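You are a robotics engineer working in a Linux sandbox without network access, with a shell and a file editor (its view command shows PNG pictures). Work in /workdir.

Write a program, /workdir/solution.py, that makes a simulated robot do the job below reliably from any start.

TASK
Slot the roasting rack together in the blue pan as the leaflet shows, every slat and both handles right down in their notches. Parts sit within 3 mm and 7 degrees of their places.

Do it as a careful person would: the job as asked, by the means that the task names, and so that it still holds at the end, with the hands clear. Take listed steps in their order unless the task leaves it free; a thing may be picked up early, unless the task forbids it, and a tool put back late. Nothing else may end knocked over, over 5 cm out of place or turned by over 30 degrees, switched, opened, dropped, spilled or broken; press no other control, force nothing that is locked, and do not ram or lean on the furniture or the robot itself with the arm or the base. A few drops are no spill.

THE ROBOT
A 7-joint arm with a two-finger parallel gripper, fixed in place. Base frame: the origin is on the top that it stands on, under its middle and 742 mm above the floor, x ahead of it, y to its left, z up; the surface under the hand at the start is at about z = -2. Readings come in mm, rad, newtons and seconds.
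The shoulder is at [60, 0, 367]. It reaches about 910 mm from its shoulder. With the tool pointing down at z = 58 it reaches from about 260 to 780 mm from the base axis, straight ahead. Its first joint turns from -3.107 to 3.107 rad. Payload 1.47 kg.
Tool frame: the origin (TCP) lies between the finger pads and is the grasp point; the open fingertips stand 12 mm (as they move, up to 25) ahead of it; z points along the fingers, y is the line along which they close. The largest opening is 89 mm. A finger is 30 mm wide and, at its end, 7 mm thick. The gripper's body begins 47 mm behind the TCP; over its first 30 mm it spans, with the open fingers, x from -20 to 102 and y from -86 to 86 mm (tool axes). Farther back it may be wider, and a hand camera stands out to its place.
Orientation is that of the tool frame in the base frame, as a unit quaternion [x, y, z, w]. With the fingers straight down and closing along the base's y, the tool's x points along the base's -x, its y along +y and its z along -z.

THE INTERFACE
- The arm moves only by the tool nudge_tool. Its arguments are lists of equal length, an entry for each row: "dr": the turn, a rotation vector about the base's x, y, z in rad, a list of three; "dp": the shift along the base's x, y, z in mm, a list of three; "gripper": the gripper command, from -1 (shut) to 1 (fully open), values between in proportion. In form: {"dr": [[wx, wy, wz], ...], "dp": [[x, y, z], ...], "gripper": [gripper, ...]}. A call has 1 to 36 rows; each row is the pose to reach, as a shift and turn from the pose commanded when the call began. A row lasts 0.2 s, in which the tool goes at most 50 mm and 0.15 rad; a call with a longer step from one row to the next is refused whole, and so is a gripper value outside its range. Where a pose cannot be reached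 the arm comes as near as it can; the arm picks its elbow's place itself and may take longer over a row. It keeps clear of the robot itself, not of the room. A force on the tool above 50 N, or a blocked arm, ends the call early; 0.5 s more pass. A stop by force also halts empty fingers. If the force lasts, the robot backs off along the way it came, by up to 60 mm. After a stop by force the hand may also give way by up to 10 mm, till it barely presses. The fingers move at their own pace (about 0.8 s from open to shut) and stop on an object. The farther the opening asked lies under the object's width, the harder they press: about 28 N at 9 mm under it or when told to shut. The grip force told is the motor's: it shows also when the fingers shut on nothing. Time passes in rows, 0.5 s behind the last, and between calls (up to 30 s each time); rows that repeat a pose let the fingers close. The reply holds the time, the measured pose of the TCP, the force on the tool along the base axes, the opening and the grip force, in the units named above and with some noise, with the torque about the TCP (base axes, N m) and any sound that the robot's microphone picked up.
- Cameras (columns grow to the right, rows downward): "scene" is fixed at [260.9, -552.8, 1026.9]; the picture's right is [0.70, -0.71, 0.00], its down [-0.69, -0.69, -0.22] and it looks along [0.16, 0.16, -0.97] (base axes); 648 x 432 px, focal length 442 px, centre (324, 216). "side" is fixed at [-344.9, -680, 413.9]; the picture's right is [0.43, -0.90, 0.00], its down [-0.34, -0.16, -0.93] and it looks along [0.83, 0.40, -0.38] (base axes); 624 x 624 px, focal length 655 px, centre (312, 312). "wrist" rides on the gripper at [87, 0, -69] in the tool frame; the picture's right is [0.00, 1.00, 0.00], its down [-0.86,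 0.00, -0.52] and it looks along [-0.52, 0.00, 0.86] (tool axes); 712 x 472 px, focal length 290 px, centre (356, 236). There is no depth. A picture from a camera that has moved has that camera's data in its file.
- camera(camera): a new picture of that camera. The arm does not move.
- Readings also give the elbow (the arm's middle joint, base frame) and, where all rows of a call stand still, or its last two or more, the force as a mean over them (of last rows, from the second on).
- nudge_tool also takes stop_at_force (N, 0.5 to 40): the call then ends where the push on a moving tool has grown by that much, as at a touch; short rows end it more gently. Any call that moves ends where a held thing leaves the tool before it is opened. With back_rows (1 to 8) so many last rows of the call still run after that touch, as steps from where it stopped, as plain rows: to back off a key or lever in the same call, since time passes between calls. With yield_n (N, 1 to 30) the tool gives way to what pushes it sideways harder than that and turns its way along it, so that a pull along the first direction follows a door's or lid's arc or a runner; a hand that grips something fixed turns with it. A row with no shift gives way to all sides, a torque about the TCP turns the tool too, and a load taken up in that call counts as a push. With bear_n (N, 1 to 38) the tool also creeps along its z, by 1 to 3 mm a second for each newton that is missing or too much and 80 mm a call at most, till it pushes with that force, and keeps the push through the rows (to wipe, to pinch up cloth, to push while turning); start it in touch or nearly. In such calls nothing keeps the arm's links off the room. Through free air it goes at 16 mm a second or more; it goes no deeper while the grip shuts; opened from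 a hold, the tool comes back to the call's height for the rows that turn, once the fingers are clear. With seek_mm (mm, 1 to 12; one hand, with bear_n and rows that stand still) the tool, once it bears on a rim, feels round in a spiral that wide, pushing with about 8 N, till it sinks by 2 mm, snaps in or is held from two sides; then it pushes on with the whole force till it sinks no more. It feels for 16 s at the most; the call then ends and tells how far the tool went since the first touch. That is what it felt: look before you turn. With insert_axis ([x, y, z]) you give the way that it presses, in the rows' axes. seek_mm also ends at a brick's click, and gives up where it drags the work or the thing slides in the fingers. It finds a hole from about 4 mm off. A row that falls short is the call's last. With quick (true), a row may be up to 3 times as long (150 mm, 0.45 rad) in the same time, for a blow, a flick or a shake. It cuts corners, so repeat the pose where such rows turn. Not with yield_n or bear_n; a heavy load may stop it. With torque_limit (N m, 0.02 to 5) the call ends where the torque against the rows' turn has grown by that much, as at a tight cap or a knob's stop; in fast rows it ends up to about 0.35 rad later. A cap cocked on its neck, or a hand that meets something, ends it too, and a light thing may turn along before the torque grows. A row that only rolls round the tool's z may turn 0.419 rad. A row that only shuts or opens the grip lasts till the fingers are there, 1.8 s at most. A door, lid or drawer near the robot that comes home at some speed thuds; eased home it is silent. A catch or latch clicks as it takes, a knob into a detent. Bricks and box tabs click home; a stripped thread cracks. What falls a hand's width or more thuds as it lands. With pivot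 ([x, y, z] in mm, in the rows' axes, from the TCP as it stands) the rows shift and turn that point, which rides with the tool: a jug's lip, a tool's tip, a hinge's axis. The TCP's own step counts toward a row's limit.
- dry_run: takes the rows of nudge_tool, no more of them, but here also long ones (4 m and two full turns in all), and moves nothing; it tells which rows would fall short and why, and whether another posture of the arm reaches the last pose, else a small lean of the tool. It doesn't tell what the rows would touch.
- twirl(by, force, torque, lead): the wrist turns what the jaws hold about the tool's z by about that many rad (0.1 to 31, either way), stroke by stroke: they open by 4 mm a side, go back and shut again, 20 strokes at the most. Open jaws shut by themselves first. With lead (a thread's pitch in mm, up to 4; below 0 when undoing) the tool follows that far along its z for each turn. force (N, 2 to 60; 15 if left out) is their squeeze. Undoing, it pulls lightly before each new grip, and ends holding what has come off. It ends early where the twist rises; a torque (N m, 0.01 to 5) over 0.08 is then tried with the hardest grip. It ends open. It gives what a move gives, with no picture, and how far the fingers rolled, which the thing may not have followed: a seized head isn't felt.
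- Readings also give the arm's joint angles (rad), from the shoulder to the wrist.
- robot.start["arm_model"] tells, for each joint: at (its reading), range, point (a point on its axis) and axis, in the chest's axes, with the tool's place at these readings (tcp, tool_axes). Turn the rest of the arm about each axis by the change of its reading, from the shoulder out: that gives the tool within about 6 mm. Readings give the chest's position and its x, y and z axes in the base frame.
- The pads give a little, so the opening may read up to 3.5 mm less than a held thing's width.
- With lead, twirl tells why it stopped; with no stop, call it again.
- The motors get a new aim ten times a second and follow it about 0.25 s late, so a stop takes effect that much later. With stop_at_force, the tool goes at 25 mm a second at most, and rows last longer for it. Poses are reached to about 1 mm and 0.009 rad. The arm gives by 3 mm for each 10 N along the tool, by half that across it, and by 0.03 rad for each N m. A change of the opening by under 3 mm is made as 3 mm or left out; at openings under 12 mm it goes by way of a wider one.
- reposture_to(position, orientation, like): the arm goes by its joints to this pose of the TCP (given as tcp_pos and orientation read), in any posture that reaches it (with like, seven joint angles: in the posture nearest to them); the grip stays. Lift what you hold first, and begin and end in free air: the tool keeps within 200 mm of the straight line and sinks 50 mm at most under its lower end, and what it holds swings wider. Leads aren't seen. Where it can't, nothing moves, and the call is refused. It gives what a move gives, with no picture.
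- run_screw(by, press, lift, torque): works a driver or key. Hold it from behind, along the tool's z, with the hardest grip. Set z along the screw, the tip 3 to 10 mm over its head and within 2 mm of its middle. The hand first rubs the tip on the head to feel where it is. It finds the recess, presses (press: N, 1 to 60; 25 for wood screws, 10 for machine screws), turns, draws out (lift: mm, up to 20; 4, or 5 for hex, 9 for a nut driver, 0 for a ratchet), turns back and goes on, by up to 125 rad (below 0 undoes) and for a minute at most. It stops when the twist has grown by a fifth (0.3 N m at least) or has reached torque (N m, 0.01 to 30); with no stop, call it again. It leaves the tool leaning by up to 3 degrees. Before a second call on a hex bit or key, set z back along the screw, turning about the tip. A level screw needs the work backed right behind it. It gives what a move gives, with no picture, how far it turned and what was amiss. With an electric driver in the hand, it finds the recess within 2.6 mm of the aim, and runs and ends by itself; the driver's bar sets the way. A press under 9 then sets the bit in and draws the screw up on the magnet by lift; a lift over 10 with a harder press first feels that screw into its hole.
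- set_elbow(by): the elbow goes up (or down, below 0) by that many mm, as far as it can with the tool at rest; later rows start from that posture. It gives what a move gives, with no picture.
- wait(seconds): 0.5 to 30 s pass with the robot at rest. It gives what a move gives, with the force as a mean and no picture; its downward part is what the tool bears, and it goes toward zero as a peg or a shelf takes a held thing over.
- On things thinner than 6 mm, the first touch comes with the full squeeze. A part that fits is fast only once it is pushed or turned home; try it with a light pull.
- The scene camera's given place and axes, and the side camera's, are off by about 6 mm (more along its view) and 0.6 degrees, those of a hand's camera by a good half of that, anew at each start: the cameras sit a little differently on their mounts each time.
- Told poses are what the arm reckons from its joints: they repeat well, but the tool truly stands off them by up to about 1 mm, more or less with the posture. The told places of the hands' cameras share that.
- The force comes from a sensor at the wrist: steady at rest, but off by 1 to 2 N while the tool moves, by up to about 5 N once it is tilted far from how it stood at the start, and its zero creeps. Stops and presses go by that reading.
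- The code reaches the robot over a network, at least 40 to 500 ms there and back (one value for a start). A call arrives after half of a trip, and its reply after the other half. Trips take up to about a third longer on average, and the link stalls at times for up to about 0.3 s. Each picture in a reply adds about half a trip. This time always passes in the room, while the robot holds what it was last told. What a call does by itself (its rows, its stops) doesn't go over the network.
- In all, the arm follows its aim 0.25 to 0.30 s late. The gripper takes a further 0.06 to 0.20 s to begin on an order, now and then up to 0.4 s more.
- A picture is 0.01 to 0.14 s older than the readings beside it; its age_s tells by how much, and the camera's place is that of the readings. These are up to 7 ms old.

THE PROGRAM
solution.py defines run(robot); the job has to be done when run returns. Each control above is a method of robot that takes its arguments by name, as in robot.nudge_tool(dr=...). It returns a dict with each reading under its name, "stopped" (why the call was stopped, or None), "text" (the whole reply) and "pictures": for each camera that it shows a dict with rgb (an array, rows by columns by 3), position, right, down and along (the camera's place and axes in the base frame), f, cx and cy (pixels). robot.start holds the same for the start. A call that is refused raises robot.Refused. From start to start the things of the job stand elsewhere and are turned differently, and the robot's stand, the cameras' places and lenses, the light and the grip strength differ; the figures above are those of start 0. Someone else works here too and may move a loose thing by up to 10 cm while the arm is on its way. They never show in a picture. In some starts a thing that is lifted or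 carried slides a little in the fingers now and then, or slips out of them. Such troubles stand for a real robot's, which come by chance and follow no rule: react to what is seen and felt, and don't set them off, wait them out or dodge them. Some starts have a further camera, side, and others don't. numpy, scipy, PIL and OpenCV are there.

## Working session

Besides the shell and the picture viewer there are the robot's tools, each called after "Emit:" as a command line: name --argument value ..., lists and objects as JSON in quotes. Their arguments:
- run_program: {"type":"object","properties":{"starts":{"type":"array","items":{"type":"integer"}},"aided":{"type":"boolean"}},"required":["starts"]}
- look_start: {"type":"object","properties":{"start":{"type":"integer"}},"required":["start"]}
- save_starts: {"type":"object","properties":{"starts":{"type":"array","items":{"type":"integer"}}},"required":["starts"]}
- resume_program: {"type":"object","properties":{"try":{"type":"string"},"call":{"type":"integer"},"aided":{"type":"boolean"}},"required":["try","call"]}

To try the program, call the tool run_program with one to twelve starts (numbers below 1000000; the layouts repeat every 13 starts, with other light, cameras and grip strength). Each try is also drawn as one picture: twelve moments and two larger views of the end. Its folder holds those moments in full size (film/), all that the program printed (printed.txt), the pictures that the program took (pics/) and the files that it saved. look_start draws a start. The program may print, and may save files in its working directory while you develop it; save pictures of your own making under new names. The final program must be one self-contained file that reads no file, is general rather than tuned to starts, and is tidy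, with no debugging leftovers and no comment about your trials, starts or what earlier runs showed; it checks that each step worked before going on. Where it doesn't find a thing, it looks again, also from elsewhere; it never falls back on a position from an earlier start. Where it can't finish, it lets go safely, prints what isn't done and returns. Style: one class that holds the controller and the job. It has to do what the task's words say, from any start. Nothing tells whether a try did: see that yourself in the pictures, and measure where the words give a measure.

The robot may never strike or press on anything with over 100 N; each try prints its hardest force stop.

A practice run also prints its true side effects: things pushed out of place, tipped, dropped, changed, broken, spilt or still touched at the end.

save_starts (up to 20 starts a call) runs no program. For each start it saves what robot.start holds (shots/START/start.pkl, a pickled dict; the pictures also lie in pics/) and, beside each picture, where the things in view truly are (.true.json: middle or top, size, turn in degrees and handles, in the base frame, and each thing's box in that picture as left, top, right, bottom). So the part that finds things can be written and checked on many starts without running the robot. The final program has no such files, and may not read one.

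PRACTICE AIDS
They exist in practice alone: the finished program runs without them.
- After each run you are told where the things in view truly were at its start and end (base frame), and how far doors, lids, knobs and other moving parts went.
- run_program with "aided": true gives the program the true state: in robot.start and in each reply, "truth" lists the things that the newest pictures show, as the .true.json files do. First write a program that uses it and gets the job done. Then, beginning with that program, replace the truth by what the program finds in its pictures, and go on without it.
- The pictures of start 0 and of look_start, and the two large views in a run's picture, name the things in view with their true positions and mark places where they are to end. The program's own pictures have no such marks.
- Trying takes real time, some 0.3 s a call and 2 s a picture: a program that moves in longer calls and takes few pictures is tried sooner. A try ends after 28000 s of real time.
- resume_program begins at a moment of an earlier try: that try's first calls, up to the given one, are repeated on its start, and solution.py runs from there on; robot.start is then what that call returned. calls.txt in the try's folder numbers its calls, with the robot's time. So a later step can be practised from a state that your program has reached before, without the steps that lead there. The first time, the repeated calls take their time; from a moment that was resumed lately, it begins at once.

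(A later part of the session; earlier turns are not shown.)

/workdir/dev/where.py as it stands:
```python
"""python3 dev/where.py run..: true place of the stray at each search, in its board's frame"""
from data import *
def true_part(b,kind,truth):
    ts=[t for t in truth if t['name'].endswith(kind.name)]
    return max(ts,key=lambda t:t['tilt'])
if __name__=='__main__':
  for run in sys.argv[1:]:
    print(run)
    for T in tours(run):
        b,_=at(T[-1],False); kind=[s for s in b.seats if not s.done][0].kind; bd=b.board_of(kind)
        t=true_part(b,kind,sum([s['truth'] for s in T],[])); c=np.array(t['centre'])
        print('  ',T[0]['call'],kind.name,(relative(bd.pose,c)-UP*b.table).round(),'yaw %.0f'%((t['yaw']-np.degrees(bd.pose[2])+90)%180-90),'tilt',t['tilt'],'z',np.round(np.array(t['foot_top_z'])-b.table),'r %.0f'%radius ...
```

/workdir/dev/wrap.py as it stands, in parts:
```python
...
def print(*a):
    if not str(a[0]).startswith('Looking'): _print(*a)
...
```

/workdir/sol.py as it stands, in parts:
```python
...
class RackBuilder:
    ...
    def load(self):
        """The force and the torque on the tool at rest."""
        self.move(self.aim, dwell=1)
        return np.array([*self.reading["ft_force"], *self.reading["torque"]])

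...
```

```bash
cd /workdir && python3 dev/where.py 022_start28 022_start25 022_start27 022_start24 2>&1 | tail -40; cat dev/q.py | head -60; cat dev/pic.py; cat dev/mk.py
```

```text
022_start28
   119 plate [  6. 118.  10.] yaw -1 tilt 106 z [-1. 22.] r 741 board r 627 hh--
   140 plate [  5. 118.  10.] yaw -1 tilt 106 z [-1. 22.] r 741 board r 628 hh--
   161 plate [  5. 118.  10.] yaw -1 tilt 106 z [-1. 22.] r 741 board r 628 hh--
022_start25
   95 plate [  1. 120.  10.] yaw 1 tilt 105 z [-1. 21.] r 731 board r 620 hh--
   142 plate [ -4. 129.   9.] yaw 4 tilt 102 z [-1. 19.] r 719 board r 602 hh--
   189 plate [ -6. 138.   8.] yaw 9 tilt 99 z [-1. 17.] r 708 board r 583 hh--
   202 plate [-40. 142.   7.] yaw 4 tilt 100 z [-1. 15.] r 700 board r 584 hh--
022_start27
   71 plate [-0. -0. 31.] yaw -0 tilt 80 z [24. 39.] r 288 board r 288 hh-p
   84 plate [-87.  35.  21.] yaw -11 tilt 92 z [-0. 43.] r 222 board r 290 hh-p
   105 plate [-87.  36.  21.] yaw -11 tilt 92 z [-0. 43.] r 222 board r 290 hh-p
   126 plate [-87.  36.  21.] yaw -11 tilt 92 z [-0. 43.] r 222 board r 289 hh-p
   163 plate [-88.  36.  21.] yaw -11 tilt 92 z [-0. 43.] r 222 board r 290 hh--
   180 plate [-93.  16.  21.] yaw -8 tilt 91 z [-0. 42.] r 208 board r 290 hh--
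   201 plate [-92.  16.  21.] yaw -8 tilt 91 z [-0. 42.] r 208 board r 289 hh--
   222 plate [-92.  16.  21.] yaw -8 tilt 91 z [-0. 42.] r 208 board r 289 hh--
   235 plate [-108.   19.   19.] yaw -5 tilt 90 z [-0. 37.] r 195 board r 290 hh--
022_start24
   71 plate [15. 19. 26.] yaw -4 tilt 71 z [12. 40.] r 652 board r 628 hh-p
   101 plate [13. 18. 26.] yaw -2 tilt 71 z [12. 40.] r 651 board r 629 hh--
from data import *
ims=[]
for run,call in (('016_start1',67),('016_start2',67),('016_start6',100)):
    T=tour(run,call); b,V,k=prepare(T)
    for v in V: b.mark_strange(v,k); b.mark_edges(v)
    ims+=[draw(b,v,s,None)[:760,200:1200] for v,s in list(zip(V,T))[:2]]+[strange_im(v)[:760,200:1200] for v in V[:2]]
sheet(ims,4,'v/a.png',0.42)
"""python3 dev/pic.py run call view ... : one view of the tour after that call"""
from data import *
a=sys.argv[1:]; ims=[]
for run,call,i in zip(a[::3],a[1::3],a[2::3]):
    S=[s for s in load(run) if s['call']>int(call) and s['cam']=='wrist']
    ims.append((255*(S[int(i)]['pic']['rgb']/255.)**0.8).astype(np.uint8))
sheet(ims,3,'v/a.png',0.8)
"""python3 dev/mk.py [run_dir call]... [extra.py]: builds solution.py = sol.py + wrapper"""
import os,sys,pickle,base64,zlib
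s=open('/workdir/sol.py').read()+open('/workdir/dev/wrap.py').read()
a=sys.argv[1:]
extra=[x for x in a if x.endswith('.py')]; a=[x for x in a if not x.endswith('.py')]
blobs=[]
for run,call in zip(a[::2],a[1::2]):
    run=run if run.startswith('runs/') else 'runs/'+run
    st=dict(pickle.load(open(run+'/states.pkl','rb')))
    st.update({x['call']:x['state'] for x in pickle.load(open(run+'/shots.pkl','rb')) if x['call'] not in st})
    d=pickle.loads(st[int(call)])
    if os.path.exists(run+'/room.pkl'): d['room_map']=pickle.load(open(run+'/room.pkl','rb')).clip(-60,40).round().astype('int8')
    blobs.append(base64.b64encode(zlib.compress(pickle.dumps(d))))
if blobs: s=s.replace('RESUME = None','RESUME = %r'%blobs)
for x in extra: s+='\n'+open(x).read()
open('/workdir/solution.py','w').write(s)
compile(s,'solution.py','exec')
```

```bash
cd /workdir && cp sol.py dev/sol_v6.py && python3 dev/mk.py && echo ok && df -h /workdir | tail -1 && du -sh runs
```

```text
ok
/dev/vda        252G  5.3G   76G   7% /
3.8G	runs
```

Emit:
run_program --starts '[40,41,42,43,44,45,46,47,48,49,50,51]' --aided true

```text
start 40: the program ran to its end; ended at 734 s after 420 calls; force stops 0; side effects: none; picture: runs/026_start40/film.png
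truly, at the start (base frame, mm): blue roasting pan middle [279.0, -357.0, 17.0], turned 95.0 degrees; notched plate middle [345.0, -6.0, 44.0], turned 171.0 degrees; notched plate middle [353.0, 43.0, 44.0], turned 171.0 degrees; red lifting handle middle [329.0, -105.0, 43.0], turned 171.0 degrees; steel slat middle [283.0, -745.0, 22.0], turned 178.0 degrees; steel slat middle [284.0, -714.0, 22.0], turned 178.0 degrees; steel slat middle [285.0, -683.0, 22.0], turned 178.0 degrees; steel slat middle [287.0, -652.0, 22.0], turned 178.0 degrees; steel slat middle [288.0, -621.0, 22.0], turned 178.0 degrees; steel slat middle [289.0, -590.0, 22.0], turned 178.0 degrees; steel slat middle [291.0, -560.0, 22.0], turned 178.0 degrees; red lifting handle middle [337.0, -55.0, 43.0], turned 171.0 degrees; plate board middle [341.0, -31.0, 11.0], turned 81.0 degrees
truly, at the end (base frame, mm): blue roasting pan middle [284.0, -355.0, 17.0], turned 94.0 degrees; notched plate middle [276.0, -260.0, 36.0], turned -176.0 degrees; notched plate middle [290.0, -450.0, 36.0], turned -176.0 degrees; red lifting handle middle [188.0, -362.0, 81.0], turned 94.0 degrees; steel slat middle [355.0, -350.0, 54.0], turned 94.0 degrees; steel slat middle [212.0, -360.0, 54.0], turned 94.0 degrees; steel slat middle [331.0, -352.0, 49.0], turned 94.0 degrees; steel slat middle [235.0, -358.0, 49.0], turned 94.0 degrees; steel slat middle [307.0, -353.0, 43.0], turned 94.0 degrees; steel slat middle [259.0, -357.0, 43.0], turned 94.0 degrees; steel slat middle [283.0, -355.0, 38.0], turned 94.0 degrees; red lifting handle middle [379.0, -348.0, 81.0], turned 94.0 degrees; slat board middle [290.0, -656.0, 9.0], turned 87.0 degrees; rack leaflet middle [11.0, -369.0, 131.0], turned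 86.0 degrees; plate board middle [341.0, -32.0, 11.0], turned 80.0 degrees
The rack is slotted together.
calls 420 clock 734.2 cpu 23 | !! pressed 2.08; !! wiggle 3.00 3.16 1.76; !! pressed -2.92; !! pinch -5.25; !! pinch 3.75

start 41: the program ran to its end; ended at 723 s after 383 calls; force stops 0; side effects: none; picture: runs/026_start41/film.png
truly, at the start (base frame, mm): blue roasting pan middle [463.0, -396.0, 11.0], turned -14.0 degrees; notched plate middle [795.0, -407.0, 38.0], turned 89.0 degrees; notched plate middle [845.0, -408.0, 38.0], turned 89.0 degrees; red lifting handle middle [695.0, -405.0, 38.0], turned 89.0 degrees; steel slat middle [57.0, -338.0, 16.0], turned 85.0 degrees; steel slat middle [88.0, -341.0, 16.0], turned 85.0 degrees; steel slat middle [119.0, -344.0, 16.0], turned 85.0 degrees; steel slat middle [150.0, -346.0, 16.0], turned 85.0 degrees; steel slat middle [180.0, -349.0, 16.0], turned 85.0 degrees; steel slat middle [211.0, -352.0, 16.0], turned 85.0 degrees; steel slat middle [242.0, -355.0, 16.0], turned 85.0 degrees; red lifting handle middle [745.0, -406.0, 38.0], turned 89.0 degrees; rack leaflet middle [436.0, -48.0, 126.0], turned 3.0 degrees; slat board middle [150.0, -346.0, 3.0], turned -5.0 degrees
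truly, at the end (base frame, mm): blue roasting pan middle [460.0, -403.0, 11.0], turned -13.0 degrees; notched plate middle [367.0, -382.0, 30.0], turned 77.0 degrees; notched plate middle [553.0, -423.0, 30.0], turned 77.0 degrees; red lifting handle middle [439.0, -496.0, 76.0], turned 168.0 degrees; steel slat middle [476.0, -333.0, 49.0], turned 168.0 degrees; steel slat middle [444.0, -473.0, 49.0], turned 168.0 degrees; steel slat middle [471.0, -356.0, 43.0], turned 168.0 degrees; steel slat middle [450.0, -449.0, 43.0], turned 168.0 degrees; steel slat middle [466.0, -379.0, 38.0], turned 168.0 degrees; steel slat middle [455.0, -426.0, 38.0], turned 168.0 degrees; steel slat middle [460.0, -403.0, 32.0], turned 168.0 degrees; red lifting handle middle [481.0, -309.0, 76.0], turned 168.0 degrees; rack leaflet middle [436.0, -48.0, 126.0], turned 3.0 degrees; plate board middle [771.0, -406.0, 5.0], turned -1.0 degrees; slat board middle [152.0, -347.0, 3.0], turned -4.0 degrees
The rack is slotted together.
calls 383 clock 723.1 cpu 12 | !! wiggle 3.00 10.70 -0.20; !! pressed -3.02; !! pinch -5.62

start 42: the simulator could not run this start; take another

start 43: the program ran to its end; ended at 790 s after 377 calls; force stops 0; side effects: none; picture: runs/026_start43/film.png
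truly, at the start (base frame, mm): blue roasting pan middle [431.0, -364.0, 16.0], turned 168.0 degrees; notched plate middle [760.0, -383.0, 43.0], turned 92.0 degrees; notched plate middle [810.0, -382.0, 43.0], turned 92.0 degrees; red lifting handle middle [660.0, -386.0, 42.0], turned 92.0 degrees; steel slat middle [20.0, -368.0, 21.0], turned 90.0 degrees; steel slat middle [51.0, -368.0, 21.0], turned 90.0 degrees; steel slat middle [82.0, -368.0, 21.0], turned 90.0 degrees; steel slat middle [113.0, -368.0, 21.0], turned 90.0 degrees; steel slat middle [144.0, -368.0, 21.0], turned 90.0 degrees; steel slat middle [175.0, -367.0, 21.0], turned 90.0 degrees; steel slat middle [206.0, -367.0, 21.0], turned 90.0 degrees; red lifting handle middle [710.0, -384.0, 42.0], turned 92.0 degrees; rack leaflet middle [466.0, -95.0, 131.0], turned 0.0 degrees; slat board middle [113.0, -368.0, 8.0], turned 0.0 degrees
truly, at the end (base frame, mm): blue roasting pan middle [430.0, -367.0, 16.0], turned 168.0 degrees; notched plate middle [338.0, -348.0, 35.0], turned 78.0 degrees; notched plate middle [524.0, -387.0, 35.0], turned 78.0 degrees; red lifting handle middle [410.0, -461.0, 81.0], turned 168.0 degrees; steel slat middle [446.0, -298.0, 53.0], turned 168.0 degrees; steel slat middle [415.0, -438.0, 53.0], turned 168.0 degrees; steel slat middle [441.0, -321.0, 48.0], turned 168.0 degrees; steel slat middle [420.0, -415.0, 48.0], turned 168.0 degrees; steel slat middle [436.0, -345.0, 42.0], turned 168.0 degrees; steel slat middle [426.0, -391.0, 42.0], turned 168.0 degrees; steel slat middle [430.0, -368.0, 37.0], turned 168.0 degrees; red lifting handle middle [451.0, -274.0, 81.0], turned 168.0 degrees; rack leaflet middle [466.0, -95.0, 131.0], turned 0.0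 degrees; plate board middle [736.0, -389.0, 10.0], turned 1.0 degrees; slat board middle [116.0, -368.0, 8.0], turned 0.0 degrees
The rack is slotted together.
calls 377 clock 790.2 cpu 13 | !! wiggle 3.00 5.20 4.70; !! wiggle 3.00 7.40 7.10; !! wiggle 5.00 7.10 7.00; !! wiggle 3.00 3.01 2.91; !! wiggle 3.00 6.88 6.38; !! wiggle 5.00 6.38 5.28; !! pinch -5.62

start 44: the program ran to its end; ended at 633 s after 367 calls; force stops 0; side effects: none; picture: runs/026_start44/film.png
truly, at the start (base frame, mm): blue roasting pan middle [486.0, -314.0, 17.0], turned -75.0 degrees; notched plate middle [794.0, -286.0, 44.0], turned 93.0 degrees; notched plate middle [843.0, -283.0, 44.0], turned 93.0 degrees; red lifting handle middle [694.0, -290.0, 44.0], turned 93.0 degrees; steel slat middle [66.0, -286.0, 22.0], turned 92.0 degrees; steel slat middle [97.0, -285.0, 22.0], turned 92.0 degrees; steel slat middle [128.0, -284.0, 22.0], turned 92.0 degrees; steel slat middle [159.0, -282.0, 22.0], turned 92.0 degrees; steel slat middle [190.0, -281.0, 22.0], turned 92.0 degrees; steel slat middle [221.0, -280.0, 22.0], turned 92.0 degrees; steel slat middle [252.0, -278.0, 22.0], turned 92.0 degrees; red lifting handle middle [744.0, -288.0, 44.0], turned 93.0 degrees; slat board middle [159.0, -282.0, 9.0], turned 2.0 degrees
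truly, at the end (base frame, mm): blue roasting pan middle [484.0, -316.0, 17.0], turned -75.0 degrees; notched plate middle [460.0, -224.0, 36.0], turned -165.0 degrees; notched plate middle [509.0, -407.0, 36.0], turned -165.0 degrees; red lifting handle middle [392.0, -340.0, 82.0], turned 105.0 degrees; steel slat middle [554.0, -297.0, 55.0], turned 105.0 degrees; steel slat middle [415.0, -335.0, 55.0], turned 105.0 degrees; steel slat middle [530.0, -303.0, 49.0], turned 105.0 degrees; steel slat middle [438.0, -328.0, 49.0], turned 105.0 degrees; steel slat middle [507.0, -309.0, 44.0], turned 105.0 degrees; steel slat middle [461.0, -322.0, 44.0], turned 105.0 degrees; steel slat middle [485.0, -316.0, 38.0], turned 105.0 degrees; red lifting handle middle [578.0, -291.0, 82.0], turned 105.0 degrees; plate board middle [773.0, -282.0, 11.0], turned 3.0 degrees; rack leaflet middle [510.0, -12.0, 132.0], turned 4.0 degrees
The rack is slotted together.
calls 367 clock 632.7 cpu 12 | !! pinch 6.12; !! pinch -5.88

start 45: the program ran to its end; ended at 849 s after 487 calls; force stops 1, the hardest at 50 N; side effects: none; picture: runs/026_start45/film.png
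truly, at the start (base frame, mm): blue roasting pan middle [439.0, 320.0, 15.0], turned 91.0 degrees; notched plate middle [504.0, 675.0, 42.0], turned 173.0 degrees; notched plate middle [510.0, 725.0, 42.0], turned 173.0 degrees; red lifting handle middle [491.0, 576.0, 41.0], turned 173.0 degrees; steel slat middle [424.0, -64.0, 20.0], turned 176.0 degrees; steel slat middle [426.0, -33.0, 20.0], turned 176.0 degrees; steel slat middle [428.0, -2.0, 20.0], turned 176.0 degrees; steel slat middle [430.0, 29.0, 20.0], turned 176.0 degrees; steel slat middle [433.0, 60.0, 20.0], turned 176.0 degrees; steel slat middle [435.0, 91.0, 20.0], turned 176.0 degrees; steel slat middle [437.0, 122.0, 20.0], turned 176.0 degrees; red lifting handle middle [497.0, 626.0, 41.0], turned 173.0 degrees; slat board middle [430.0, 29.0, 7.0], turned 86.0 degrees
truly, at the end (base frame, mm): blue roasting pan middle [437.0, 318.0, 15.0], turned 90.0 degrees; notched plate middle [438.0, 413.0, 34.0], turned -180.0 degrees; notched plate middle [437.0, 223.0, 34.0], turned -180.0 degrees; red lifting handle middle [341.0, 318.0, 79.0], turned -90.0 degrees; steel slat middle [509.0, 318.0, 52.0], turned -90.0 degrees; steel slat middle [365.0, 317.0, 52.0], turned -90.0 degrees; steel slat middle [486.0, 318.0, 47.0], turned -90.0 degrees; steel slat middle [389.0, 318.0, 47.0], turned -90.0 degrees; steel slat middle [462.0, 317.0, 41.0], turned -90.0 degrees; steel slat middle [414.0, 318.0, 41.0], turned -90.0 degrees; steel slat middle [438.0, 318.0, 36.0], turned -90.0 degrees; red lifting handle middle [533.0, 318.0, 79.0], turned -90.0 degrees; plate board middle [498.0, 645.0, 9.0], turned 81.0 degrees; slat board middle [430.0, 25.0, 7.0], turned 86.0 degrees; rack leaflet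 middle [137.0, 403.0, 130.0], turned 94.0 degrees
The rack is slotted together.
calls 487 clock 848.6 cpu 62 | !! slipped plate; !! wiggle 3.00 2.01 1.81; !! slipped plate; !! wiggle 3.00 2.05 1.85; !! slipped slat; !! pinch -5.70; !! pinch -5.32

start 46: the program ran to its end; ended at 556 s after 334 calls; force stops 0; side effects: pressed on wally- with the arm or base; picture: runs/026_start46/film.png
truly, at the start (base frame, mm): blue roasting pan middle [488.0, -10.0, 13.0], turned 140.0 degrees; notched plate middle [267.0, 271.0, 40.0], turned -113.0 degrees; notched plate middle [221.0, 290.0, 40.0], turned -113.0 degrees; red lifting handle middle [359.0, 231.0, 39.0], turned -113.0 degrees; steel slat middle [797.0, -228.0, 18.0], turned -132.0 degrees; steel slat middle [774.0, -207.0, 18.0], turned -132.0 degrees; steel slat middle [751.0, -187.0, 18.0], turned -132.0 degrees; steel slat middle [728.0, -166.0, 18.0], turned -132.0 degrees; steel slat middle [705.0, -145.0, 18.0], turned -132.0 degrees; steel slat middle [682.0, -125.0, 18.0], turned -132.0 degrees; steel slat middle [659.0, -104.0, 18.0], turned -132.0 degrees; red lifting handle middle [313.0, 251.0, 39.0], turned -113.0 degrees; plate board middle [290.0, 261.0, 7.0], turned 157.0 degrees
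truly, at the end (base frame, mm): blue roasting pan middle [489.0, -10.0, 13.0], turned 140.0 degrees; notched plate middle [416.0, 51.0, 32.0], turned -130.0 degrees; notched plate middle [562.0, -71.0, 32.0], turned -130.0 degrees; red lifting handle middle [427.0, -84.0, 78.0], turned 140.0 degrees; steel slat middle [534.0, 45.0, 50.0], turned 140.0 degrees; steel slat middle [443.0, -66.0, 50.0], turned 140.0 degrees; steel slat middle [519.0, 27.0, 45.0], turned 140.0 degrees; steel slat middle [458.0, -47.0, 45.0], turned 140.0 degrees; steel slat middle [504.0, 9.0, 39.0], turned 140.0 degrees; steel slat middle [473.0, -28.0, 39.0], turned 140.0 degrees; steel slat middle [489.0, -10.0, 34.0], turned 140.0 degrees; red lifting handle middle [312.0, 252.0, 39.0], turned -114.0 degrees; plate board middle [287.0, 263.0, 7.0], turned 156.0 degrees; blue napkin middle [37.0, 434.0, 14.0], its own corners [[92.0, 337.0, -5.0], [-29.0, 372.0, -4.0], [36.0, 554.0, -3.0], [40.0, 453.0, 39.0]], 24% lying open
Not done: the arm was stopped on its way: stopped in row 11: the arm was blocked (forearm on something outside); the commanded pose is now the measured one. Still to go in: handle, handle.
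calls 334 clock 556.0 cpu 11 | !! pressed 36.88

start 47: the program ran to its end; ended at 622 s after 367 calls; force stops 0; side effects: none; picture: runs/026_start47/film.png
truly, at the start (base frame, mm): blue roasting pan middle [207.0, -387.0, 15.0], turned 85.0 degrees; notched plate middle [319.0, -70.0, 42.0], turned 174.0 degrees; notched plate middle [324.0, -20.0, 42.0], turned 174.0 degrees; red lifting handle middle [309.0, -169.0, 41.0], turned 174.0 degrees; steel slat middle [194.0, -773.0, 20.0], turned 173.0 degrees; steel slat middle [198.0, -742.0, 20.0], turned 173.0 degrees; steel slat middle [201.0, -711.0, 20.0], turned 173.0 degrees; steel slat middle [205.0, -681.0, 20.0], turned 173.0 degrees; steel slat middle [209.0, -650.0, 20.0], turned 173.0 degrees; steel slat middle [213.0, -619.0, 20.0], turned 173.0 degrees; steel slat middle [216.0, -588.0, 20.0], turned 173.0 degrees; red lifting handle middle [314.0, -120.0, 41.0], turned 174.0 degrees; rack leaflet middle [-62.0, -356.0, 129.0], turned 77.0 degrees
truly, at the end (base frame, mm): blue roasting pan middle [209.0, -386.0, 15.0], turned 85.0 degrees; notched plate middle [217.0, -291.0, 34.0], turned 175.0 degrees; notched plate middle [202.0, -480.0, 34.0], turned 175.0 degrees; red lifting handle middle [114.0, -377.0, 79.0], turned 85.0 degrees; steel slat middle [281.0, -391.0, 52.0], turned 86.0 degrees; steel slat middle [138.0, -379.0, 52.0], turned 86.0 degrees; steel slat middle [257.0, -389.0, 47.0], turned 86.0 degrees; steel slat middle [162.0, -381.0, 47.0], turned 85.0 degrees; steel slat middle [234.0, -387.0, 41.0], turned 86.0 degrees; steel slat middle [186.0, -383.0, 41.0], turned 85.0 degrees; steel slat middle [209.0, -386.0, 36.0], turned 85.0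 degrees; red lifting handle middle [305.0, -393.0, 79.0], turned 85.0 degrees; slat board middle [202.0, -687.0, 7.0], turned 83.0 degrees; rack leaflet middle [-62.0, -356.0, 129.0], turned 77.0 degrees; plate board middle [315.0, -96.0, 9.0], turned 85.0 degrees
The rack is slotted together.
calls 367 clock 621.9 cpu 11 | !! wiggle 3.00 11.57 11.47; !! wiggle 5.00 11.47 11.37; !! pinch -6.25

start 48: the program ran to its end; ended at 656 s after 372 calls; force stops 0; side effects: none; picture: runs/026_start48/film.png
truly, at the start (base frame, mm): blue roasting pan middle [478.0, 35.0, 15.0], turned 136.0 degrees; notched plate middle [247.0, 292.0, 42.0], turned -144.0 degrees; notched plate middle [218.0, 332.0, 42.0], turned -144.0 degrees; red lifting handle middle [306.0, 211.0, 41.0], turned -144.0 degrees; steel slat middle [806.0, -193.0, 20.0], turned -124.0 degrees; steel slat middle [780.0, -175.0, 20.0], turned -124.0 degrees; steel slat middle [755.0, -158.0, 20.0], turned -124.0 degrees; steel slat middle [729.0, -141.0, 20.0], turned -124.0 degrees; steel slat middle [703.0, -123.0, 20.0], turned -124.0 degrees; steel slat middle [678.0, -106.0, 20.0], turned -124.0 degrees; steel slat middle [652.0, -88.0, 20.0], turned -124.0 degrees; red lifting handle middle [276.0, 251.0, 41.0], turned -144.0 degrees; rack leaflet middle [297.0, -197.0, 129.0], turned 136.0 degrees; plate board middle [262.0, 272.0, 9.0], turned 126.0 degrees; slat board middle [729.0, -141.0, 7.0], turned 146.0 degrees
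truly, at the end (base frame, mm): blue roasting pan middle [471.0, 39.0, 15.0], turned 136.0 degrees; notched plate middle [403.0, 106.0, 34.0], turned -134.0 degrees; notched plate middle [539.0, -27.0, 34.0], turned -134.0 degrees; red lifting handle middle [404.0, -29.0, 79.0], turned 136.0 degrees; steel slat middle [521.0, 91.0, 52.0], turned 136.0 degrees; steel slat middle [421.0, -13.0, 52.0], turned 136.0 degrees; steel slat middle [504.0, 74.0, 47.0], turned 136.0 degrees; steel slat middle [437.0, 5.0, 47.0], turned 136.0 degrees; steel slat middle [487.0, 57.0, 41.0], turned 136.0 degrees; steel slat middle [454.0, 22.0, 41.0], turned 136.0 degrees; steel slat middle [471.0, 40.0, 36.0], turned 136.0 degrees; red lifting handle middle [538.0, 109.0, 79.0], turned 136.0 degrees; slat board middle [731.0, -139.0, 7.0], turned 146.0 degrees; rack leaflet middle [297.0, -197.0, 129.0], turned 136.0 degrees; plate board middle [262.0, 270.0, 9.0], turned 125.0 degrees
The rack is slotted together.
calls 372 clock 655.6 cpu 11 | !! pinch -5.38

start 49: the program ran to its end; ended at 769 s after 406 calls; force stops 0; side effects: none; picture: runs/026_start49/film.png
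truly, at the start (base frame, mm): blue roasting pan middle [598.0, 47.0, 17.0], turned 135.0 degrees; notched plate middle [796.0, 293.0, 44.0], turned 143.0 degrees; notched plate middle [826.0, 333.0, 44.0], turned 143.0 degrees; red lifting handle middle [735.0, 213.0, 44.0], turned 143.0 degrees; steel slat middle [287.0, -218.0, 22.0], turned 136.0 degrees; steel slat middle [308.0, -196.0, 22.0], turned 136.0 degrees; steel slat middle [330.0, -173.0, 22.0], turned 136.0 degrees; steel slat middle [351.0, -151.0, 22.0], turned 136.0 degrees; steel slat middle [372.0, -128.0, 22.0], turned 136.0 degrees; steel slat middle [394.0, -106.0, 22.0], turned 136.0 degrees; steel slat middle [415.0, -83.0, 22.0], turned 136.0 degrees; red lifting handle middle [765.0, 253.0, 44.0], turned 143.0 degrees; slat board middle [351.0, -151.0, 9.0], turned 46.0 degrees
truly, at the end (base frame, mm): blue roasting pan middle [596.0, 43.0, 17.0], turned 135.0 degrees; notched plate middle [529.0, 111.0, 36.0], turned -135.0 degrees; notched plate middle [664.0, -23.0, 36.0], turned -135.0 degrees; red lifting handle middle [528.0, -24.0, 82.0], turned 135.0 degrees; steel slat middle [647.0, 94.0, 55.0], turned 135.0 degrees; steel slat middle [545.0, -7.0, 55.0], turned 135.0 degrees; steel slat middle [630.0, 77.0, 49.0], turned 135.0 degrees; steel slat middle [562.0, 9.0, 49.0], turned 135.0 degrees; steel slat middle [613.0, 61.0, 44.0], turned 135.0 degrees; steel slat middle [579.0, 26.0, 44.0], turned 135.0 degrees; steel slat middle [597.0, 43.0, 38.0], turned 135.0 degrees; red lifting handle middle [664.0, 112.0, 82.0], turned 135.0 degrees; plate board middle [783.0, 271.0, 11.0], turned 52.0 degrees; rack leaflet middle [357.0, 310.0, 132.0], turned 35.0 degrees
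The rack is slotted together.
calls 406 clock 769.3 cpu 15 | !! pinch 6.00; !! pinch 5.75

start 50: the program ran to its end; ended at 605 s after 348 calls; force stops 0; side effects: none; picture: runs/026_start50/film.png
truly, at the start (base frame, mm): blue roasting pan middle [450.0, -365.0, 9.0], turned 5.0 degrees; notched plate middle [751.0, -271.0, 36.0], turned 92.0 degrees; notched plate middle [801.0, -270.0, 36.0], turned 92.0 degrees; red lifting handle middle [651.0, -274.0, 36.0], turned 92.0 degrees; steel slat middle [31.0, -337.0, 14.0], turned 91.0 degrees; steel slat middle [62.0, -336.0, 14.0], turned 91.0 degrees; steel slat middle [93.0, -335.0, 14.0], turned 91.0 degrees; steel slat middle [124.0, -334.0, 14.0], turned 91.0 degrees; steel slat middle [155.0, -334.0, 14.0], turned 91.0 degrees; steel slat middle [186.0, -333.0, 14.0], turned 91.0 degrees; steel slat middle [217.0, -332.0, 14.0], turned 91.0 degrees; red lifting handle middle [701.0, -273.0, 36.0], turned 92.0 degrees; rack leaflet middle [461.0, -24.0, 124.0], turned 10.0 degrees
truly, at the end (base frame, mm): blue roasting pan middle [449.0, -369.0, 9.0], turned 5.0 degrees; notched plate middle [544.0, -360.0, 28.0], turned 95.0 degrees; notched plate middle [355.0, -378.0, 28.0], turned 95.0 degrees; red lifting handle middle [440.0, -274.0, 74.0], turned -175.0 degrees; steel slat middle [455.0, -441.0, 47.0], turned -175.0 degrees; steel slat middle [443.0, -298.0, 47.0], turned -175.0 degrees; steel slat middle [453.0, -417.0, 41.0], turned -175.0 degrees; steel slat middle [445.0, -321.0, 41.0], turned -175.0 degrees; steel slat middle [451.0, -393.0, 36.0], turned -175.0 degrees; steel slat middle [447.0, -346.0, 36.0], turned -175.0 degrees; steel slat middle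 [449.0, -370.0, 30.0], turned -175.0 degrees; red lifting handle middle [457.0, -465.0, 74.0], turned -175.0 degrees; plate board middle [729.0, -273.0, 3.0], turned 2.0 degrees; rack leaflet middle [461.0, -24.0, 124.0], turned 10.0 degrees; slat board middle [121.0, -336.0, 1.0], turned 2.0 degrees
The rack is slotted together.
calls 348 clock 605.0 cpu 13 | !! wiggle 3.00 8.18 0.08

start 51: the program ran to its end; ended at 635 s after 392 calls; force stops 0; side effects: none; picture: runs/026_start51/film.png
truly, at the start (base frame, mm): blue roasting pan middle [525.0, -250.0, 15.0], turned -69.0 degrees; notched plate middle [832.0, -204.0, 42.0], turned 98.0 degrees; notched plate middle [881.0, -196.0, 42.0], turned 98.0 degrees; red lifting handle middle [733.0, -218.0, 42.0], turned 98.0 degrees; steel slat middle [117.0, -293.0, 20.0], turned 97.0 degrees; steel slat middle [148.0, -290.0, 20.0], turned 97.0 degrees; steel slat middle [179.0, -286.0, 20.0], turned 97.0 degrees; steel slat middle [209.0, -282.0, 20.0], turned 97.0 degrees; steel slat middle [240.0, -279.0, 20.0], turned 97.0 degrees; steel slat middle [271.0, -275.0, 20.0], turned 97.0 degrees; steel slat middle [302.0, -272.0, 20.0], turned 97.0 degrees; red lifting handle middle [782.0, -211.0, 42.0], turned 98.0 degrees; slat board middle [209.0, -282.0, 7.0], turned 7.0 degrees; rack leaflet middle [470.0, 47.0, 130.0], turned 15.0 degrees
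truly, at the end (base frame, mm): blue roasting pan middle [520.0, -253.0, 15.0], turned -69.0 degrees; notched plate middle [487.0, -164.0, 34.0], turned -159.0 degrees; notched plate middle [554.0, -341.0, 34.0], turned -159.0 degrees; red lifting handle middle [431.0, -287.0, 80.0], turned 111.0 degrees; steel slat middle [588.0, -227.0, 53.0], turned 111.0 degrees; steel slat middle [453.0, -278.0, 53.0], turned 111.0 degrees; steel slat middle [565.0, -236.0, 47.0], turned 111.0 degrees; steel slat middle [475.0, -269.0, 47.0], turned 111.0 degrees; steel slat middle [543.0, -244.0, 42.0], turned 111.0 degrees; steel slat middle [498.0, -261.0, 42.0], turned 111.0 degrees; steel slat middle [521.0, -253.0, 36.0], turned 111.0 degrees; red lifting handle middle [611.0, -218.0, 80.0], turned 111.0 degrees; plate board middle [803.0, -200.0, 9.0], turned 9.0 degrees; rack leaflet middle [470.0, 47.0, 130.0], turned 15.0 degrees
The rack is slotted together.
calls 392 clock 634.7 cpu 15 | !! pinch 6.75
```

```bash
cd /workdir && dev/lg 026_start46 255 | head -70; echo; grep -n -B8 -A8 "STOP.*50\|STOP.*force on" runs/026_start45/log.txt | grep -v -E "LOOK| rim | find " | cut -c1-170 | head -60
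```

```text
265 pressed -0.59
266 TRUE seat [-0.25 -0.50 -0.49] 0 pan [0.92 -0.73]
266 === PART 9 handle
268 trace 0.25 0.40 -0.23 0.99 0 0.02
268 lean 0.99
271 grip 13.6 [0 -0.10 0.30] [0.09 0.28 -0.90]
280 first gap -0.62
285 STOP stopped in row 4: the arm was blocked (forearm on something outside); the commanded pose is now the measured o
287 !! pressed 36.8
288 --- SEARCH handle
293 STOP stopped in row 11: the arm was blocked (forearm on something outside); the commanded pose is now the measured 
293 TRUE seat [-0.60 0.41 0.58] 4 pan [0.37 -0.13]
294 STOP stopped in row 1: the arm was blocked (forearm on something outside); the commanded pose is now the measured o
294 === REARRANGE
296 slide slat board [646.1 42 33.2] [699 -61.4 33.2] [[0 0 0] 0.82] 14
300 hold 14 [-0.10 0 0.50]
302 slid 14 [-1 2.10 0.10] [0.04 -0.03 -0.02] [1.67 -3.63 -0.10]
303 relaxed [0.50 -1.40 0.30] [1.17 -3.63 -0.10]
309 slide pan [488 -60.7 39.2] [596.8 -103.2 39.2] [[0 0 0] -1.01] 4
313 hold 2.80 [-0.70 0.60 0.30]
315 slid 3.20 [-5.90 2.50 1.40] [-0.06 0.07 0.27] [1.37 0.19 -0.60]
316 relaxed [2.40 -0.90 0.20] [1.17 0.29 -0.60]
322 slide plate board [254.7 309.4 75.2] [313.1 249.7 75.2] [[0 0 0] -0.15] 14
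326 hold 13.6 [0.10 0.20 0.10]
328 slid 13.6 [-5.30 3.90 6.60] [-0.05 0.04 -0.14] [0.75 0.91 -0.90]
329 relaxed [1.20 0 0] [0.35 1.21 -0.40]
333 === REARRANGE

4-   4    6.5 unwind [-1.17 -0.88 1.40 1.86 0.86 1.51 1.37] 0.15
10:  13   23.6 STOP stopped in row 11: the force on the tool passed its limit at 50 N (the readings are from after the stop); the 
11-  15   28.5 touched -2.40 -2.51
```

View /workdir/runs/026_start46/film.png

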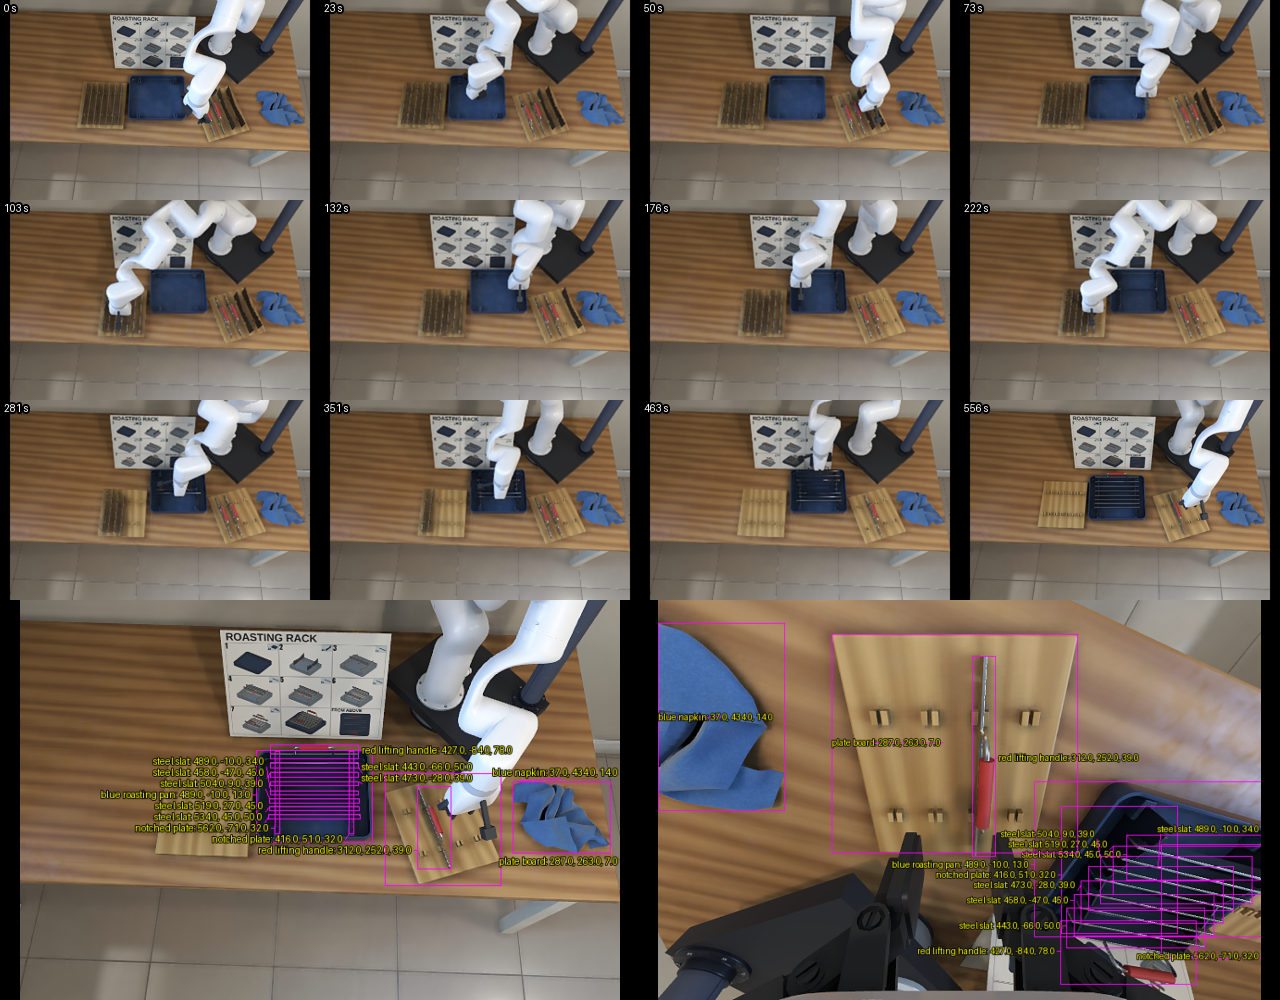

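```bash
cd /workdir && cat > dev/elb.py <<'E'
import pickle,sys,numpy as np
np.set_printoptions(suppress=True,precision=2,linewidth=250)
for run in sys.argv[1:]:
    S=pickle.load(open(f'runs/{run}/shots.pkl','rb'))
    out=[]
    for s in S:
        r=s['last']; e=np.array(r['elbow'])-[60,0,367]; t=np.array(r['tcp_pos'])-[60,0,367]
        u=t[:2]/np.linalg.norm(t[:2]); out.append((s['call'],e[:2]@u,u[0]*e[1]-u[1]*e[0],e[2],*r['joint angles']))
    out=np.array(out)
    if len(sys.argv)==2: print(out[::2])
    else: print(run,out[::2,2].round().astype(int))
E
python3 dev/elb.py 026_start46; python3 dev/elb.py $(ls runs | grep ^026 | grep -v t42); sed -n 1,14p runs/026_start45/log.txt | cut -c1-250; sed -n 8,18p runs/026_start45/calls.txt | cut -c1-300
```

```text
[[   2.     59.49   -2.77  292.1     0.11    0.02    0.37    1.96   -0.01    1.16   -2.66]
 [   6.     17.85    2.32  297.     -0.1    -0.12    0.07    2.12    0.01    1.14   -0.01]
 [  10.     75.68    3.55  288.     -0.03    0.08   -0.15    2.35    0.02    0.72    1.4 ]
 [  18.    261.39   -3.22  143.     -0.23    0.89    0.04    0.87   -0.03    1.38   -1.03]
 [  22.     26.07   15.79  296.      0.33   -0.1     0.55    2.56    0.08    0.67   -0.36]
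 [  35.    101.77   -1.92  279.9    -0.14    0.17    0.05    2.24   -0.02    0.72    0.63]
 [  48.    275.66    6.5   112.1    -0.17    1.01   -0.08    0.9     0.07    1.24   -1.07]
 [  61.     99.26  -23.26  280.      0.71    0.18    0.41    2.57   -0.17    0.41    0.12]
 [  83.    101.32  -38.72  277.1     0.64    0.21    0.6     2.56   -0.29    0.43    0.33]
 [ 105.    217.86   -7.8   203.2    -0.02    0.64    0.06    1.84   -0.06    0.67   -0.74]
 [ 126.    228.85   12.76  189.9     0.07    0.7    -0.09    1.73    0.08    0.71   -0.88]
 [ 148.    240.47   44.94  170.2     0.21    0.79   -0.3     1.6     0.3     0.79   -1.05]
 [ 170.    252.68   73.07  139.9     0.31    0.93   -0.51    1.45    0.52    0.9    -1.19]
 [ 194.    263.1  -102.78   92.9     2.54   -1.13   -2.32    1.27   -0.84    1.09   -0.52]
 [ 216.    276.52  -90.03   64.      2.56   -1.24   -2.26    1.07   -0.9     1.19   -0.59]
 [ 242.    290.61  -55.96   35.      2.67   -1.33   -2.29    0.8    -0.87    1.27   -0.7 ]
 [ 268.     99.59  -98.42  263.1     2.92   -0.38   -2.09    2.47   -0.64    0.58    0.2 ]
 [ 290.    -59.94  -84.67  279.      0.44   -0.47   -0.74    2.95   -0.54    0.63    2.57]
 [ 296.    231.04 -122.2   141.9     2.42   -0.97   -2.14    1.4    -0.83    1.23   -0.47]
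 [ 309.     -8.71 -141.44  262.      1.3    -0.53   -1.2     2.65   -0.7     0.83   -0.2 ]
 [ 322.     41.4    82.07  283.      2.79    0.28   -1.7     2.49    0.42    0.73   -0.39]]
026_start40 [ 214    0    3   -2   50   -3  -17   -6  102  -75  -50  -29   -8   22   37   41   64  -97 -104 -231  147   87  104  186  270  241]
026_start41 [ 10   0  42 -43 -10  27  34  51  30  58  45  42  43  41  49  54  67  60  54  59 -53  14  13]
026_start43 [  44    0   30  -41   -3   24   37   58   35  -98 -129 -154 -180 -194 -214 -220 -146 -123 -102 -202 -185 -157 -200]
026_start44 [   1    0   34  -94  -59   51   28   44   21    9   12   18   31  -71 -120 -171 -136 -115 -102 -138 -192 -162 -129]
026_start45 [ 220   -2    7  -22   -1   -7  -18  -28  -31  -30  -28  -27   -4  -67  -37  -32  -36  -34  -36  -34  -28  -59   -3  -13  -30  -51  -72    5    6  -86  -38 -122  -94 -151  -46  -91    2  -83  -93]
026_start46 [  -3    2    4   -3   16   -2    6  -23  -39   -8   13   45   73 -103  -90  -56  -98  -85 -122 -141   82]
026_start47 [  1  -2   4  -2  48  -4 -12  25  74   6  35  63  79  74  60  39  71 118  74  72 178  43  54]
026_start48 [-158   -1    3   -2   20   -3   10  -30  -51  -13   14   53   88 -114 -118  106   13   30   66  -30    4   -1  -16]
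026_start49 [   2    0   31  -61  -29   29   28  -69   56   64   60   30   28   38   56  -65  -94 -129 -174 -145 -122 -109    5  -14   -7    0   -6]
026_start50 [-118    0   33  -58  -23   27   11   17   11   36   34   34   32   30   30   29    4    4    9   17  -21   17]
026_start51 [   3    0   33  -78  -40   53   29  -83   44   54   56   29   17   24   32   46  -65 -106 -157 -137 -118 -106 -143 -186 -168 -132]
   2    2.4 LOOK 0 survey scene
   3    2.4 LOOK 1 survey wrist
   3    2.4 find pan [438.00 310.00 1.59] 0.96
   4    6.5 unwind [-1.17 -0.88 1.40 1.86 0.86 1.51 1.37] 0.15
   6    9.6 LOOK 2 calibrate wrist
   6    9.6 find pan [430.00 317.00 1.59] 0.98
   8   12.9 LOOK 3 calibrate wrist
  10   18.8 LOOK 4 calibrate wrist
  10   18.8 rim [438.82 319.98 1.59 -2.51 2.86 0.99 -1.19 0.00 0.00 -0.00] [149 151] 300 0.08
  13   23.6 STOP stopped in row 11: the force on the tool passed its limit at 50 N (the readings are from after the stop); the 
  15   28.5 touched -2.40 -2.51
  15   28.5 rim [438.82 319.99 1.59 -2.40 2.84 1.05 -1.28 0.00 0.00 -0.00] [149 151] 300 0.08
  16   28.5 LOOK 5 survey scene
  16   28.5 find slat board [428.82 29.99 3.07] 0.63
8 12.9 s camera
9 18.8 s nudge_tool
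10 18.8 s camera
11 20.6 s nudge_tool
12 23.6 s nudge_tool
13 26.2 s nudge_tool
14 27.3 s nudge_tool
15 28.5 s nudge_tool
16 28.6 s camera
17 34.0 s nudge_tool
18 34.0 s camera
```

```bash
cd /workdir && cat > dev/t.py <<'E'
import pickle,sys,numpy as np
T=pickle.load(open('runs/026_start45/truths.pkl','rb'))
for t in T:
    if 9<=t[0]<=16: print(t[:6], [ (x['name'],x['centre']) for x in t[6] if 'pan' in x['name']])
T=pickle.load(open('runs/026_start44/truths.pkl','rb'))
for t in T:
    if 9<=t[0]<=16: print(t[:6], [ (x['name'],x['centre']) for x in t[6] if 'pan' in x['name']])
E
python3 dev/t.py; grep -h STOP runs/02*/log.txt | sed -E 's/^ *[0-9]+ +[0-9.]+//; s/row [0-9]+/row/; s/at [0-9]+ N/at N/' | cut -c1-90 | sort | uniq -c | sort -rn | head; grep -H "passed its limit" runs/0[12]*/log.txt | cut -c1-130 | head -20
```

```text
(9, [474.7, 262.4, 199.7], [0.903, -0.429, -0.001, 0.001], 0.0, [-0.1, 0.2, 0.0], [-0.03, -0.02, 0.0]) [('blue roasting pan', [439.0, 320.0, 15.0])]
(11, [439.3, 320.2, 100.4], [0.904, -0.428, -0.001, 0.0], 0.0, [-0.1, 0.0, 0.3], [0.01, -0.01, 0.0]) [('blue roasting pan', [439.0, 320.0, 15.0])]
(12, [438.9, 320.7, 41.4], [0.904, -0.428, -0.001, 0.0], 0.0, [0.0, 0.0, 0.1], [-0.01, 0.01, 0.0]) [('blue roasting pan', [439.0, 320.0, 15.0])]
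(13, [439.2, 320.3, 25.5], [0.904, -0.428, 0.0, 0.0], 0.0, [-0.5, -0.3, 1.4], [-0.05, -0.01, -0.01]) [('blue roasting pan', [439.0, 320.0, 15.0])]
(14, [439.3, 320.4, 25.6], [0.904, -0.428, 0.0, 0.0], 0.0, [-0.2, -0.1, 0.6], [-0.01, -0.02, 0.0]) [('blue roasting pan', [439.0, 320.0, 15.0])]
(15, [439.0, 320.0, 125.4], [0.904, -0.428, -0.001, 0.0], 0.0, [-0.3, -0.1, 0.0], [0.01, -0.04, -0.01]) [('blue roasting pan', [439.0, 320.0, 15.0])]
(9, [444.1, -363.6, 200.1], [-0.451, 0.893, 0.001, 0.001], 0.0, [0.1, -0.1, -0.1], [0.03, 0.02, 0.0]) [('blue roasting pan', [486.0, -314.0, 17.0])]
(11, [487.2, -313.3, 99.3], [-0.451, 0.893, 0.001, 0.001], 0.0, [0.2, 0.0, -0.2], [0.01, 0.04, 0.0]) [('blue roasting pan', [486.0, -314.0, 17.0])]
(12, [487.3, -313.4, 39.8], [-0.451, 0.893, 0.001, 0.001], 0.0, [-0.1, 0.1, 0.0], [-0.01, 0.0, 0.0]) [('blue roasting pan', [486.0, -314.0, 17.0])]
(13, [487.7, -313.4, 27.9], [-0.451, 0.893, 0.001, 0.001], 0.0, [-0.1, 0.2, 0.3], [-0.02, -0.01, 0.0]) [('blue roasting pan', [486.0, -314.0, 17.0])]
(14, [487.6, -313.6, 27.9], [-0.451, 0.893, 0.001, 0.001], 0.0, [-0.1, 0.1, 0.1], [-0.01, -0.01, 0.01]) [('blue roasting pan', [486.0, -314.0, 17.0])]
(15, [486.8, -313.1, 123.8], [-0.452, 0.892, 0.0, 0.001], 0.0, [-0.2, 0.3, -0.2], [-0.04, -0.02, 0.0]) [('blue roasting pan', [486.0, -314.0, 17.0])]
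     13  STOP stopped in row: the held thing left the tool; the commanded pose is now the measured
      8  STOP stopped in row: the force on the tool passed its limit at N (the readings are from a
      3  STOP stopped in row: the arm was blocked (forearm on something outside); the commanded po
runs/015_start10/log.txt:  30  336.3 STOP stopped in row 2: the force on the tool passed its limit at 58 N (the readings are from 
runs/016_start0/log.txt: 204  457.1 STOP stopped in row 3: the force on the tool passed its limit at 50 N (the readings are from a
runs/016_start1/log.txt: 302  780.9 STOP stopped in row 25: the force on the tool passed its limit at 50 N (the readings are from 
runs/016_start1/log.txt:<run_path>.Unfinished: the arm was stopped on its way: stopped in row 25: the force on the tool passed its
runs/016_start6/log.txt: 152  328.5 STOP stopped in row 1: the force on the tool passed its limit at 50 N (the readings are from a
runs/016_start7/log.txt: 466 1019.2 STOP stopped in row 2: the force on the tool passed its limit at 50 N (the readings are from a
runs/020_start20/log.txt: 119  222.6 STOP stopped in row 1: the force on the tool passed its limit at 76 N (the readings are from 
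runs/020_start20/log.txt: 271  677.2 STOP stopped in row 1: the force on the tool passed its limit at 63 N (the readings are from 
runs/020_start20/log.txt: 397 1085.2 STOP stopped in row 1: the force on the tool passed its limit at 50 N (the readings are from 
runs/020_start8/log.txt: 382  996.1 STOP stopped in row 1: the force on the tool passed its limit at 50 N (the readings are from a
runs/022_start23/log.txt: 141  352.1 STOP stopped in row 1: the force on the tool passed its limit at 50 N (the readings are from 
runs/022_start27/log.txt: 175  434.2 STOP stopped in row 3: the force on the tool passed its limit at 50 N (the readings are from 
runs/022_start30/log.txt: 138  283.2 STOP stopped in row 1: the force on the tool passed its limit at 50 N (the readings are from 
runs/026_start45/log.txt:  13   23.6 STOP stopped in row 11: the force on the tool passed its limit at 50 N (the readings are from
```

```bash
cd /workdir && cat > dev/t.py <<'E'
import pickle,sys,numpy as np
for run,c in (('020_start20',119),('020_start20',271),('020_start20',397),('020_start8',382),('022_start23',141),('022_start27',175),('022_start30',138)):
    T=pickle.load(open(f'runs/{run}/truths.pkl','rb'))
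    print(run)
    for t in T:
        if c-2<=t[0]<=c+1: print('  ',t[0],t[1],t[3],t[4])
    for l in open(f'runs/{run}/log.txt'):
        try:
            if c-3<=int(l[:4])<=c+2: print('     ',l[:110].rstrip())
        except: pass
E
python3 dev/t.py
```

```text
020_start20
   117 [142.9, 360.7, 30.1] 49.1 [-0.3, -1.1, 3.1]
   118 [151.6, 357.5, 31.7] 51.1 [-7.1, 1.7, 8.4]
   119 [149.1, 358.8, 35.0] 0.0 [-0.5, -0.1, -0.1]
   120 [149.2, 359.2, 34.7] 12.9 [0.1, -0.1, 0.0]
       119  222.6 STOP stopped in row 1: the force on the tool passed its limit at 76 N (the readings are from after
       119  223.8 flipped 0.00 [-0.50 -0.10 -0.10]
       121  227.0 --- SEARCH plate
020_start20
   269 [103.7, 380.1, 59.4] 50.7 [-0.1, 0.2, 0.1]
   270 [111.8, 376.7, 24.9] 50.7 [0.3, 0.0, 0.6]
   271 [114.7, 376.9, 31.9] 0.0 [0.5, 0.0, 0.0]
   272 [114.5, 378.5, 31.2] 50.7 [0.0, -0.1, 0.3]
       270  677.2 down [0.21 -0.34 0.30] [0.30 0.00 0.60]
       271  677.2 STOP stopped in row 1: the force on the tool passed its limit at 63 N (the readings are from after
       271  678.4 shut 0.00 [0.50 0.00 0.00]
       273  681.5 !! missed
       273  681.5 --- SEARCH plate
020_start20
   395 [96.9, 389.1, 59.7] 53.4 [-0.1, -0.2, 0.2]
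   396 [105.5, 384.8, 24.8] 53.4 [0.2, -0.2, 0.9]
   397 [103.5, 385.6, 28.0] 0.0 [-0.3, -0.6, 1.6]
   398 [104.2, 386.7, 28.4] 52.6 [0.0, -0.1, 0.2]
       396 1085.2 down [0.09 0.64 0.54] [0.20 -0.20 0.90]
       397 1085.2 STOP stopped in row 1: the force on the tool passed its limit at 50 N (the readings are from after
       397 1086.5 shut 0.00 [-0.30 -0.60 1.60]
       399 1089.9 !! missed
       399 1089.9 --- SEARCH plate
020_start8
   380 [332.3, 35.3, 32.1] 49.2 [0.0, 0.3, 4.2]
   381 [333.3, 47.2, 31.9] 50.2 [0.3, -4.6, 5.1]
   382 [332.8, 44.5, 34.4] 3.3 [1.5, -4.6, 0.1]
   383 [332.7, 40.4, 38.7] 2.6 [0.4, 0.1, -2.3]
       382  996.1 STOP stopped in row 1: the force on the tool passed its limit at 50 N (the readings are from after
       382  997.5 flipped 3.30 [1.50 -4.60 0.10]
       383  997.5 TRUE in hand [0.17 -0.61 -8.30 0.00] 2.60
022_start23
   139 [440.5, 49.6, 66.3] 31.6 [-1.2, -1.0, 0.6]
   140 [450.8, 38.8, 33.8] 31.6 [-1.4, -1.2, 1.2]
   141 [457.4, 35.2, 42.8] 2.8 [1.9, -7.4, 20.3]
   142 [450.2, 39.4, 44.7] 2.8 [-1.1, -0.8, -2.2]
       140  352.1 down [0.22 -0.35 0.56] [-1.40 -1.20 1.20]
       141  352.1 STOP stopped in row 1: the force on the tool passed its limit at 50 N (the readings are from after
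       141  353.4 shut 2.80 [1.90 -7.40 20.30]
       142  353.4 TRUE in hand [-0.46 -0.66 11.54 26.00] 2.80
022_start27
   173 [262.4, 87.5, 31.4] 54.8 [-0.2, -0.1, 1.4]
   174 [263.2, 89.7, 34.9] 41.4 [-1.4, 6.8, 28.0]
   175 [264.1, 91.0, 38.0] 26.6 [0.5, 5.9, 20.0]
   176 [263.3, 90.4, 37.6] 22.9 [-0.7, 2.5, 18.9]
       173  432.2 down [0.00 0.08 0.17] [-0.20 -0.10 1.40]
       174  434.2 shut 41.40 [-1.40 6.80 28.00]
       175  434.2 STOP stopped in row 3: the force on the tool passed its limit at 50 N (the readings are from after
       175  434.2 TRUE in hand [8.33 18.23 26.81 95.00] 26.60
       176  435.6 TRUE SHIFT [7.99 20.16 28.12 94.00] 22.90
022_start30
   136 [224.2, -378.3, 27.5] 48.8 [-0.6, 0.2, 0.3]
   137 [217.2, -377.7, 25.8] 49.5 [2.4, 0.1, 4.1]
   138 [216.2, -377.2, 27.7] 3.1 [-0.5, 1.1, 0.2]
   139 [219.2, -378.7, 32.3] 2.7 [-0.6, 0.5, -2.5]
       138  283.2 STOP stopped in row 1: the force on the tool passed its limit at 50 N (the readings are from after
       138  284.6 flipped 3.10 [-0.50 1.10 0.20]
       139  284.6 TRUE in hand [0.33 0.11 -8.70 0.00] 2.70
```

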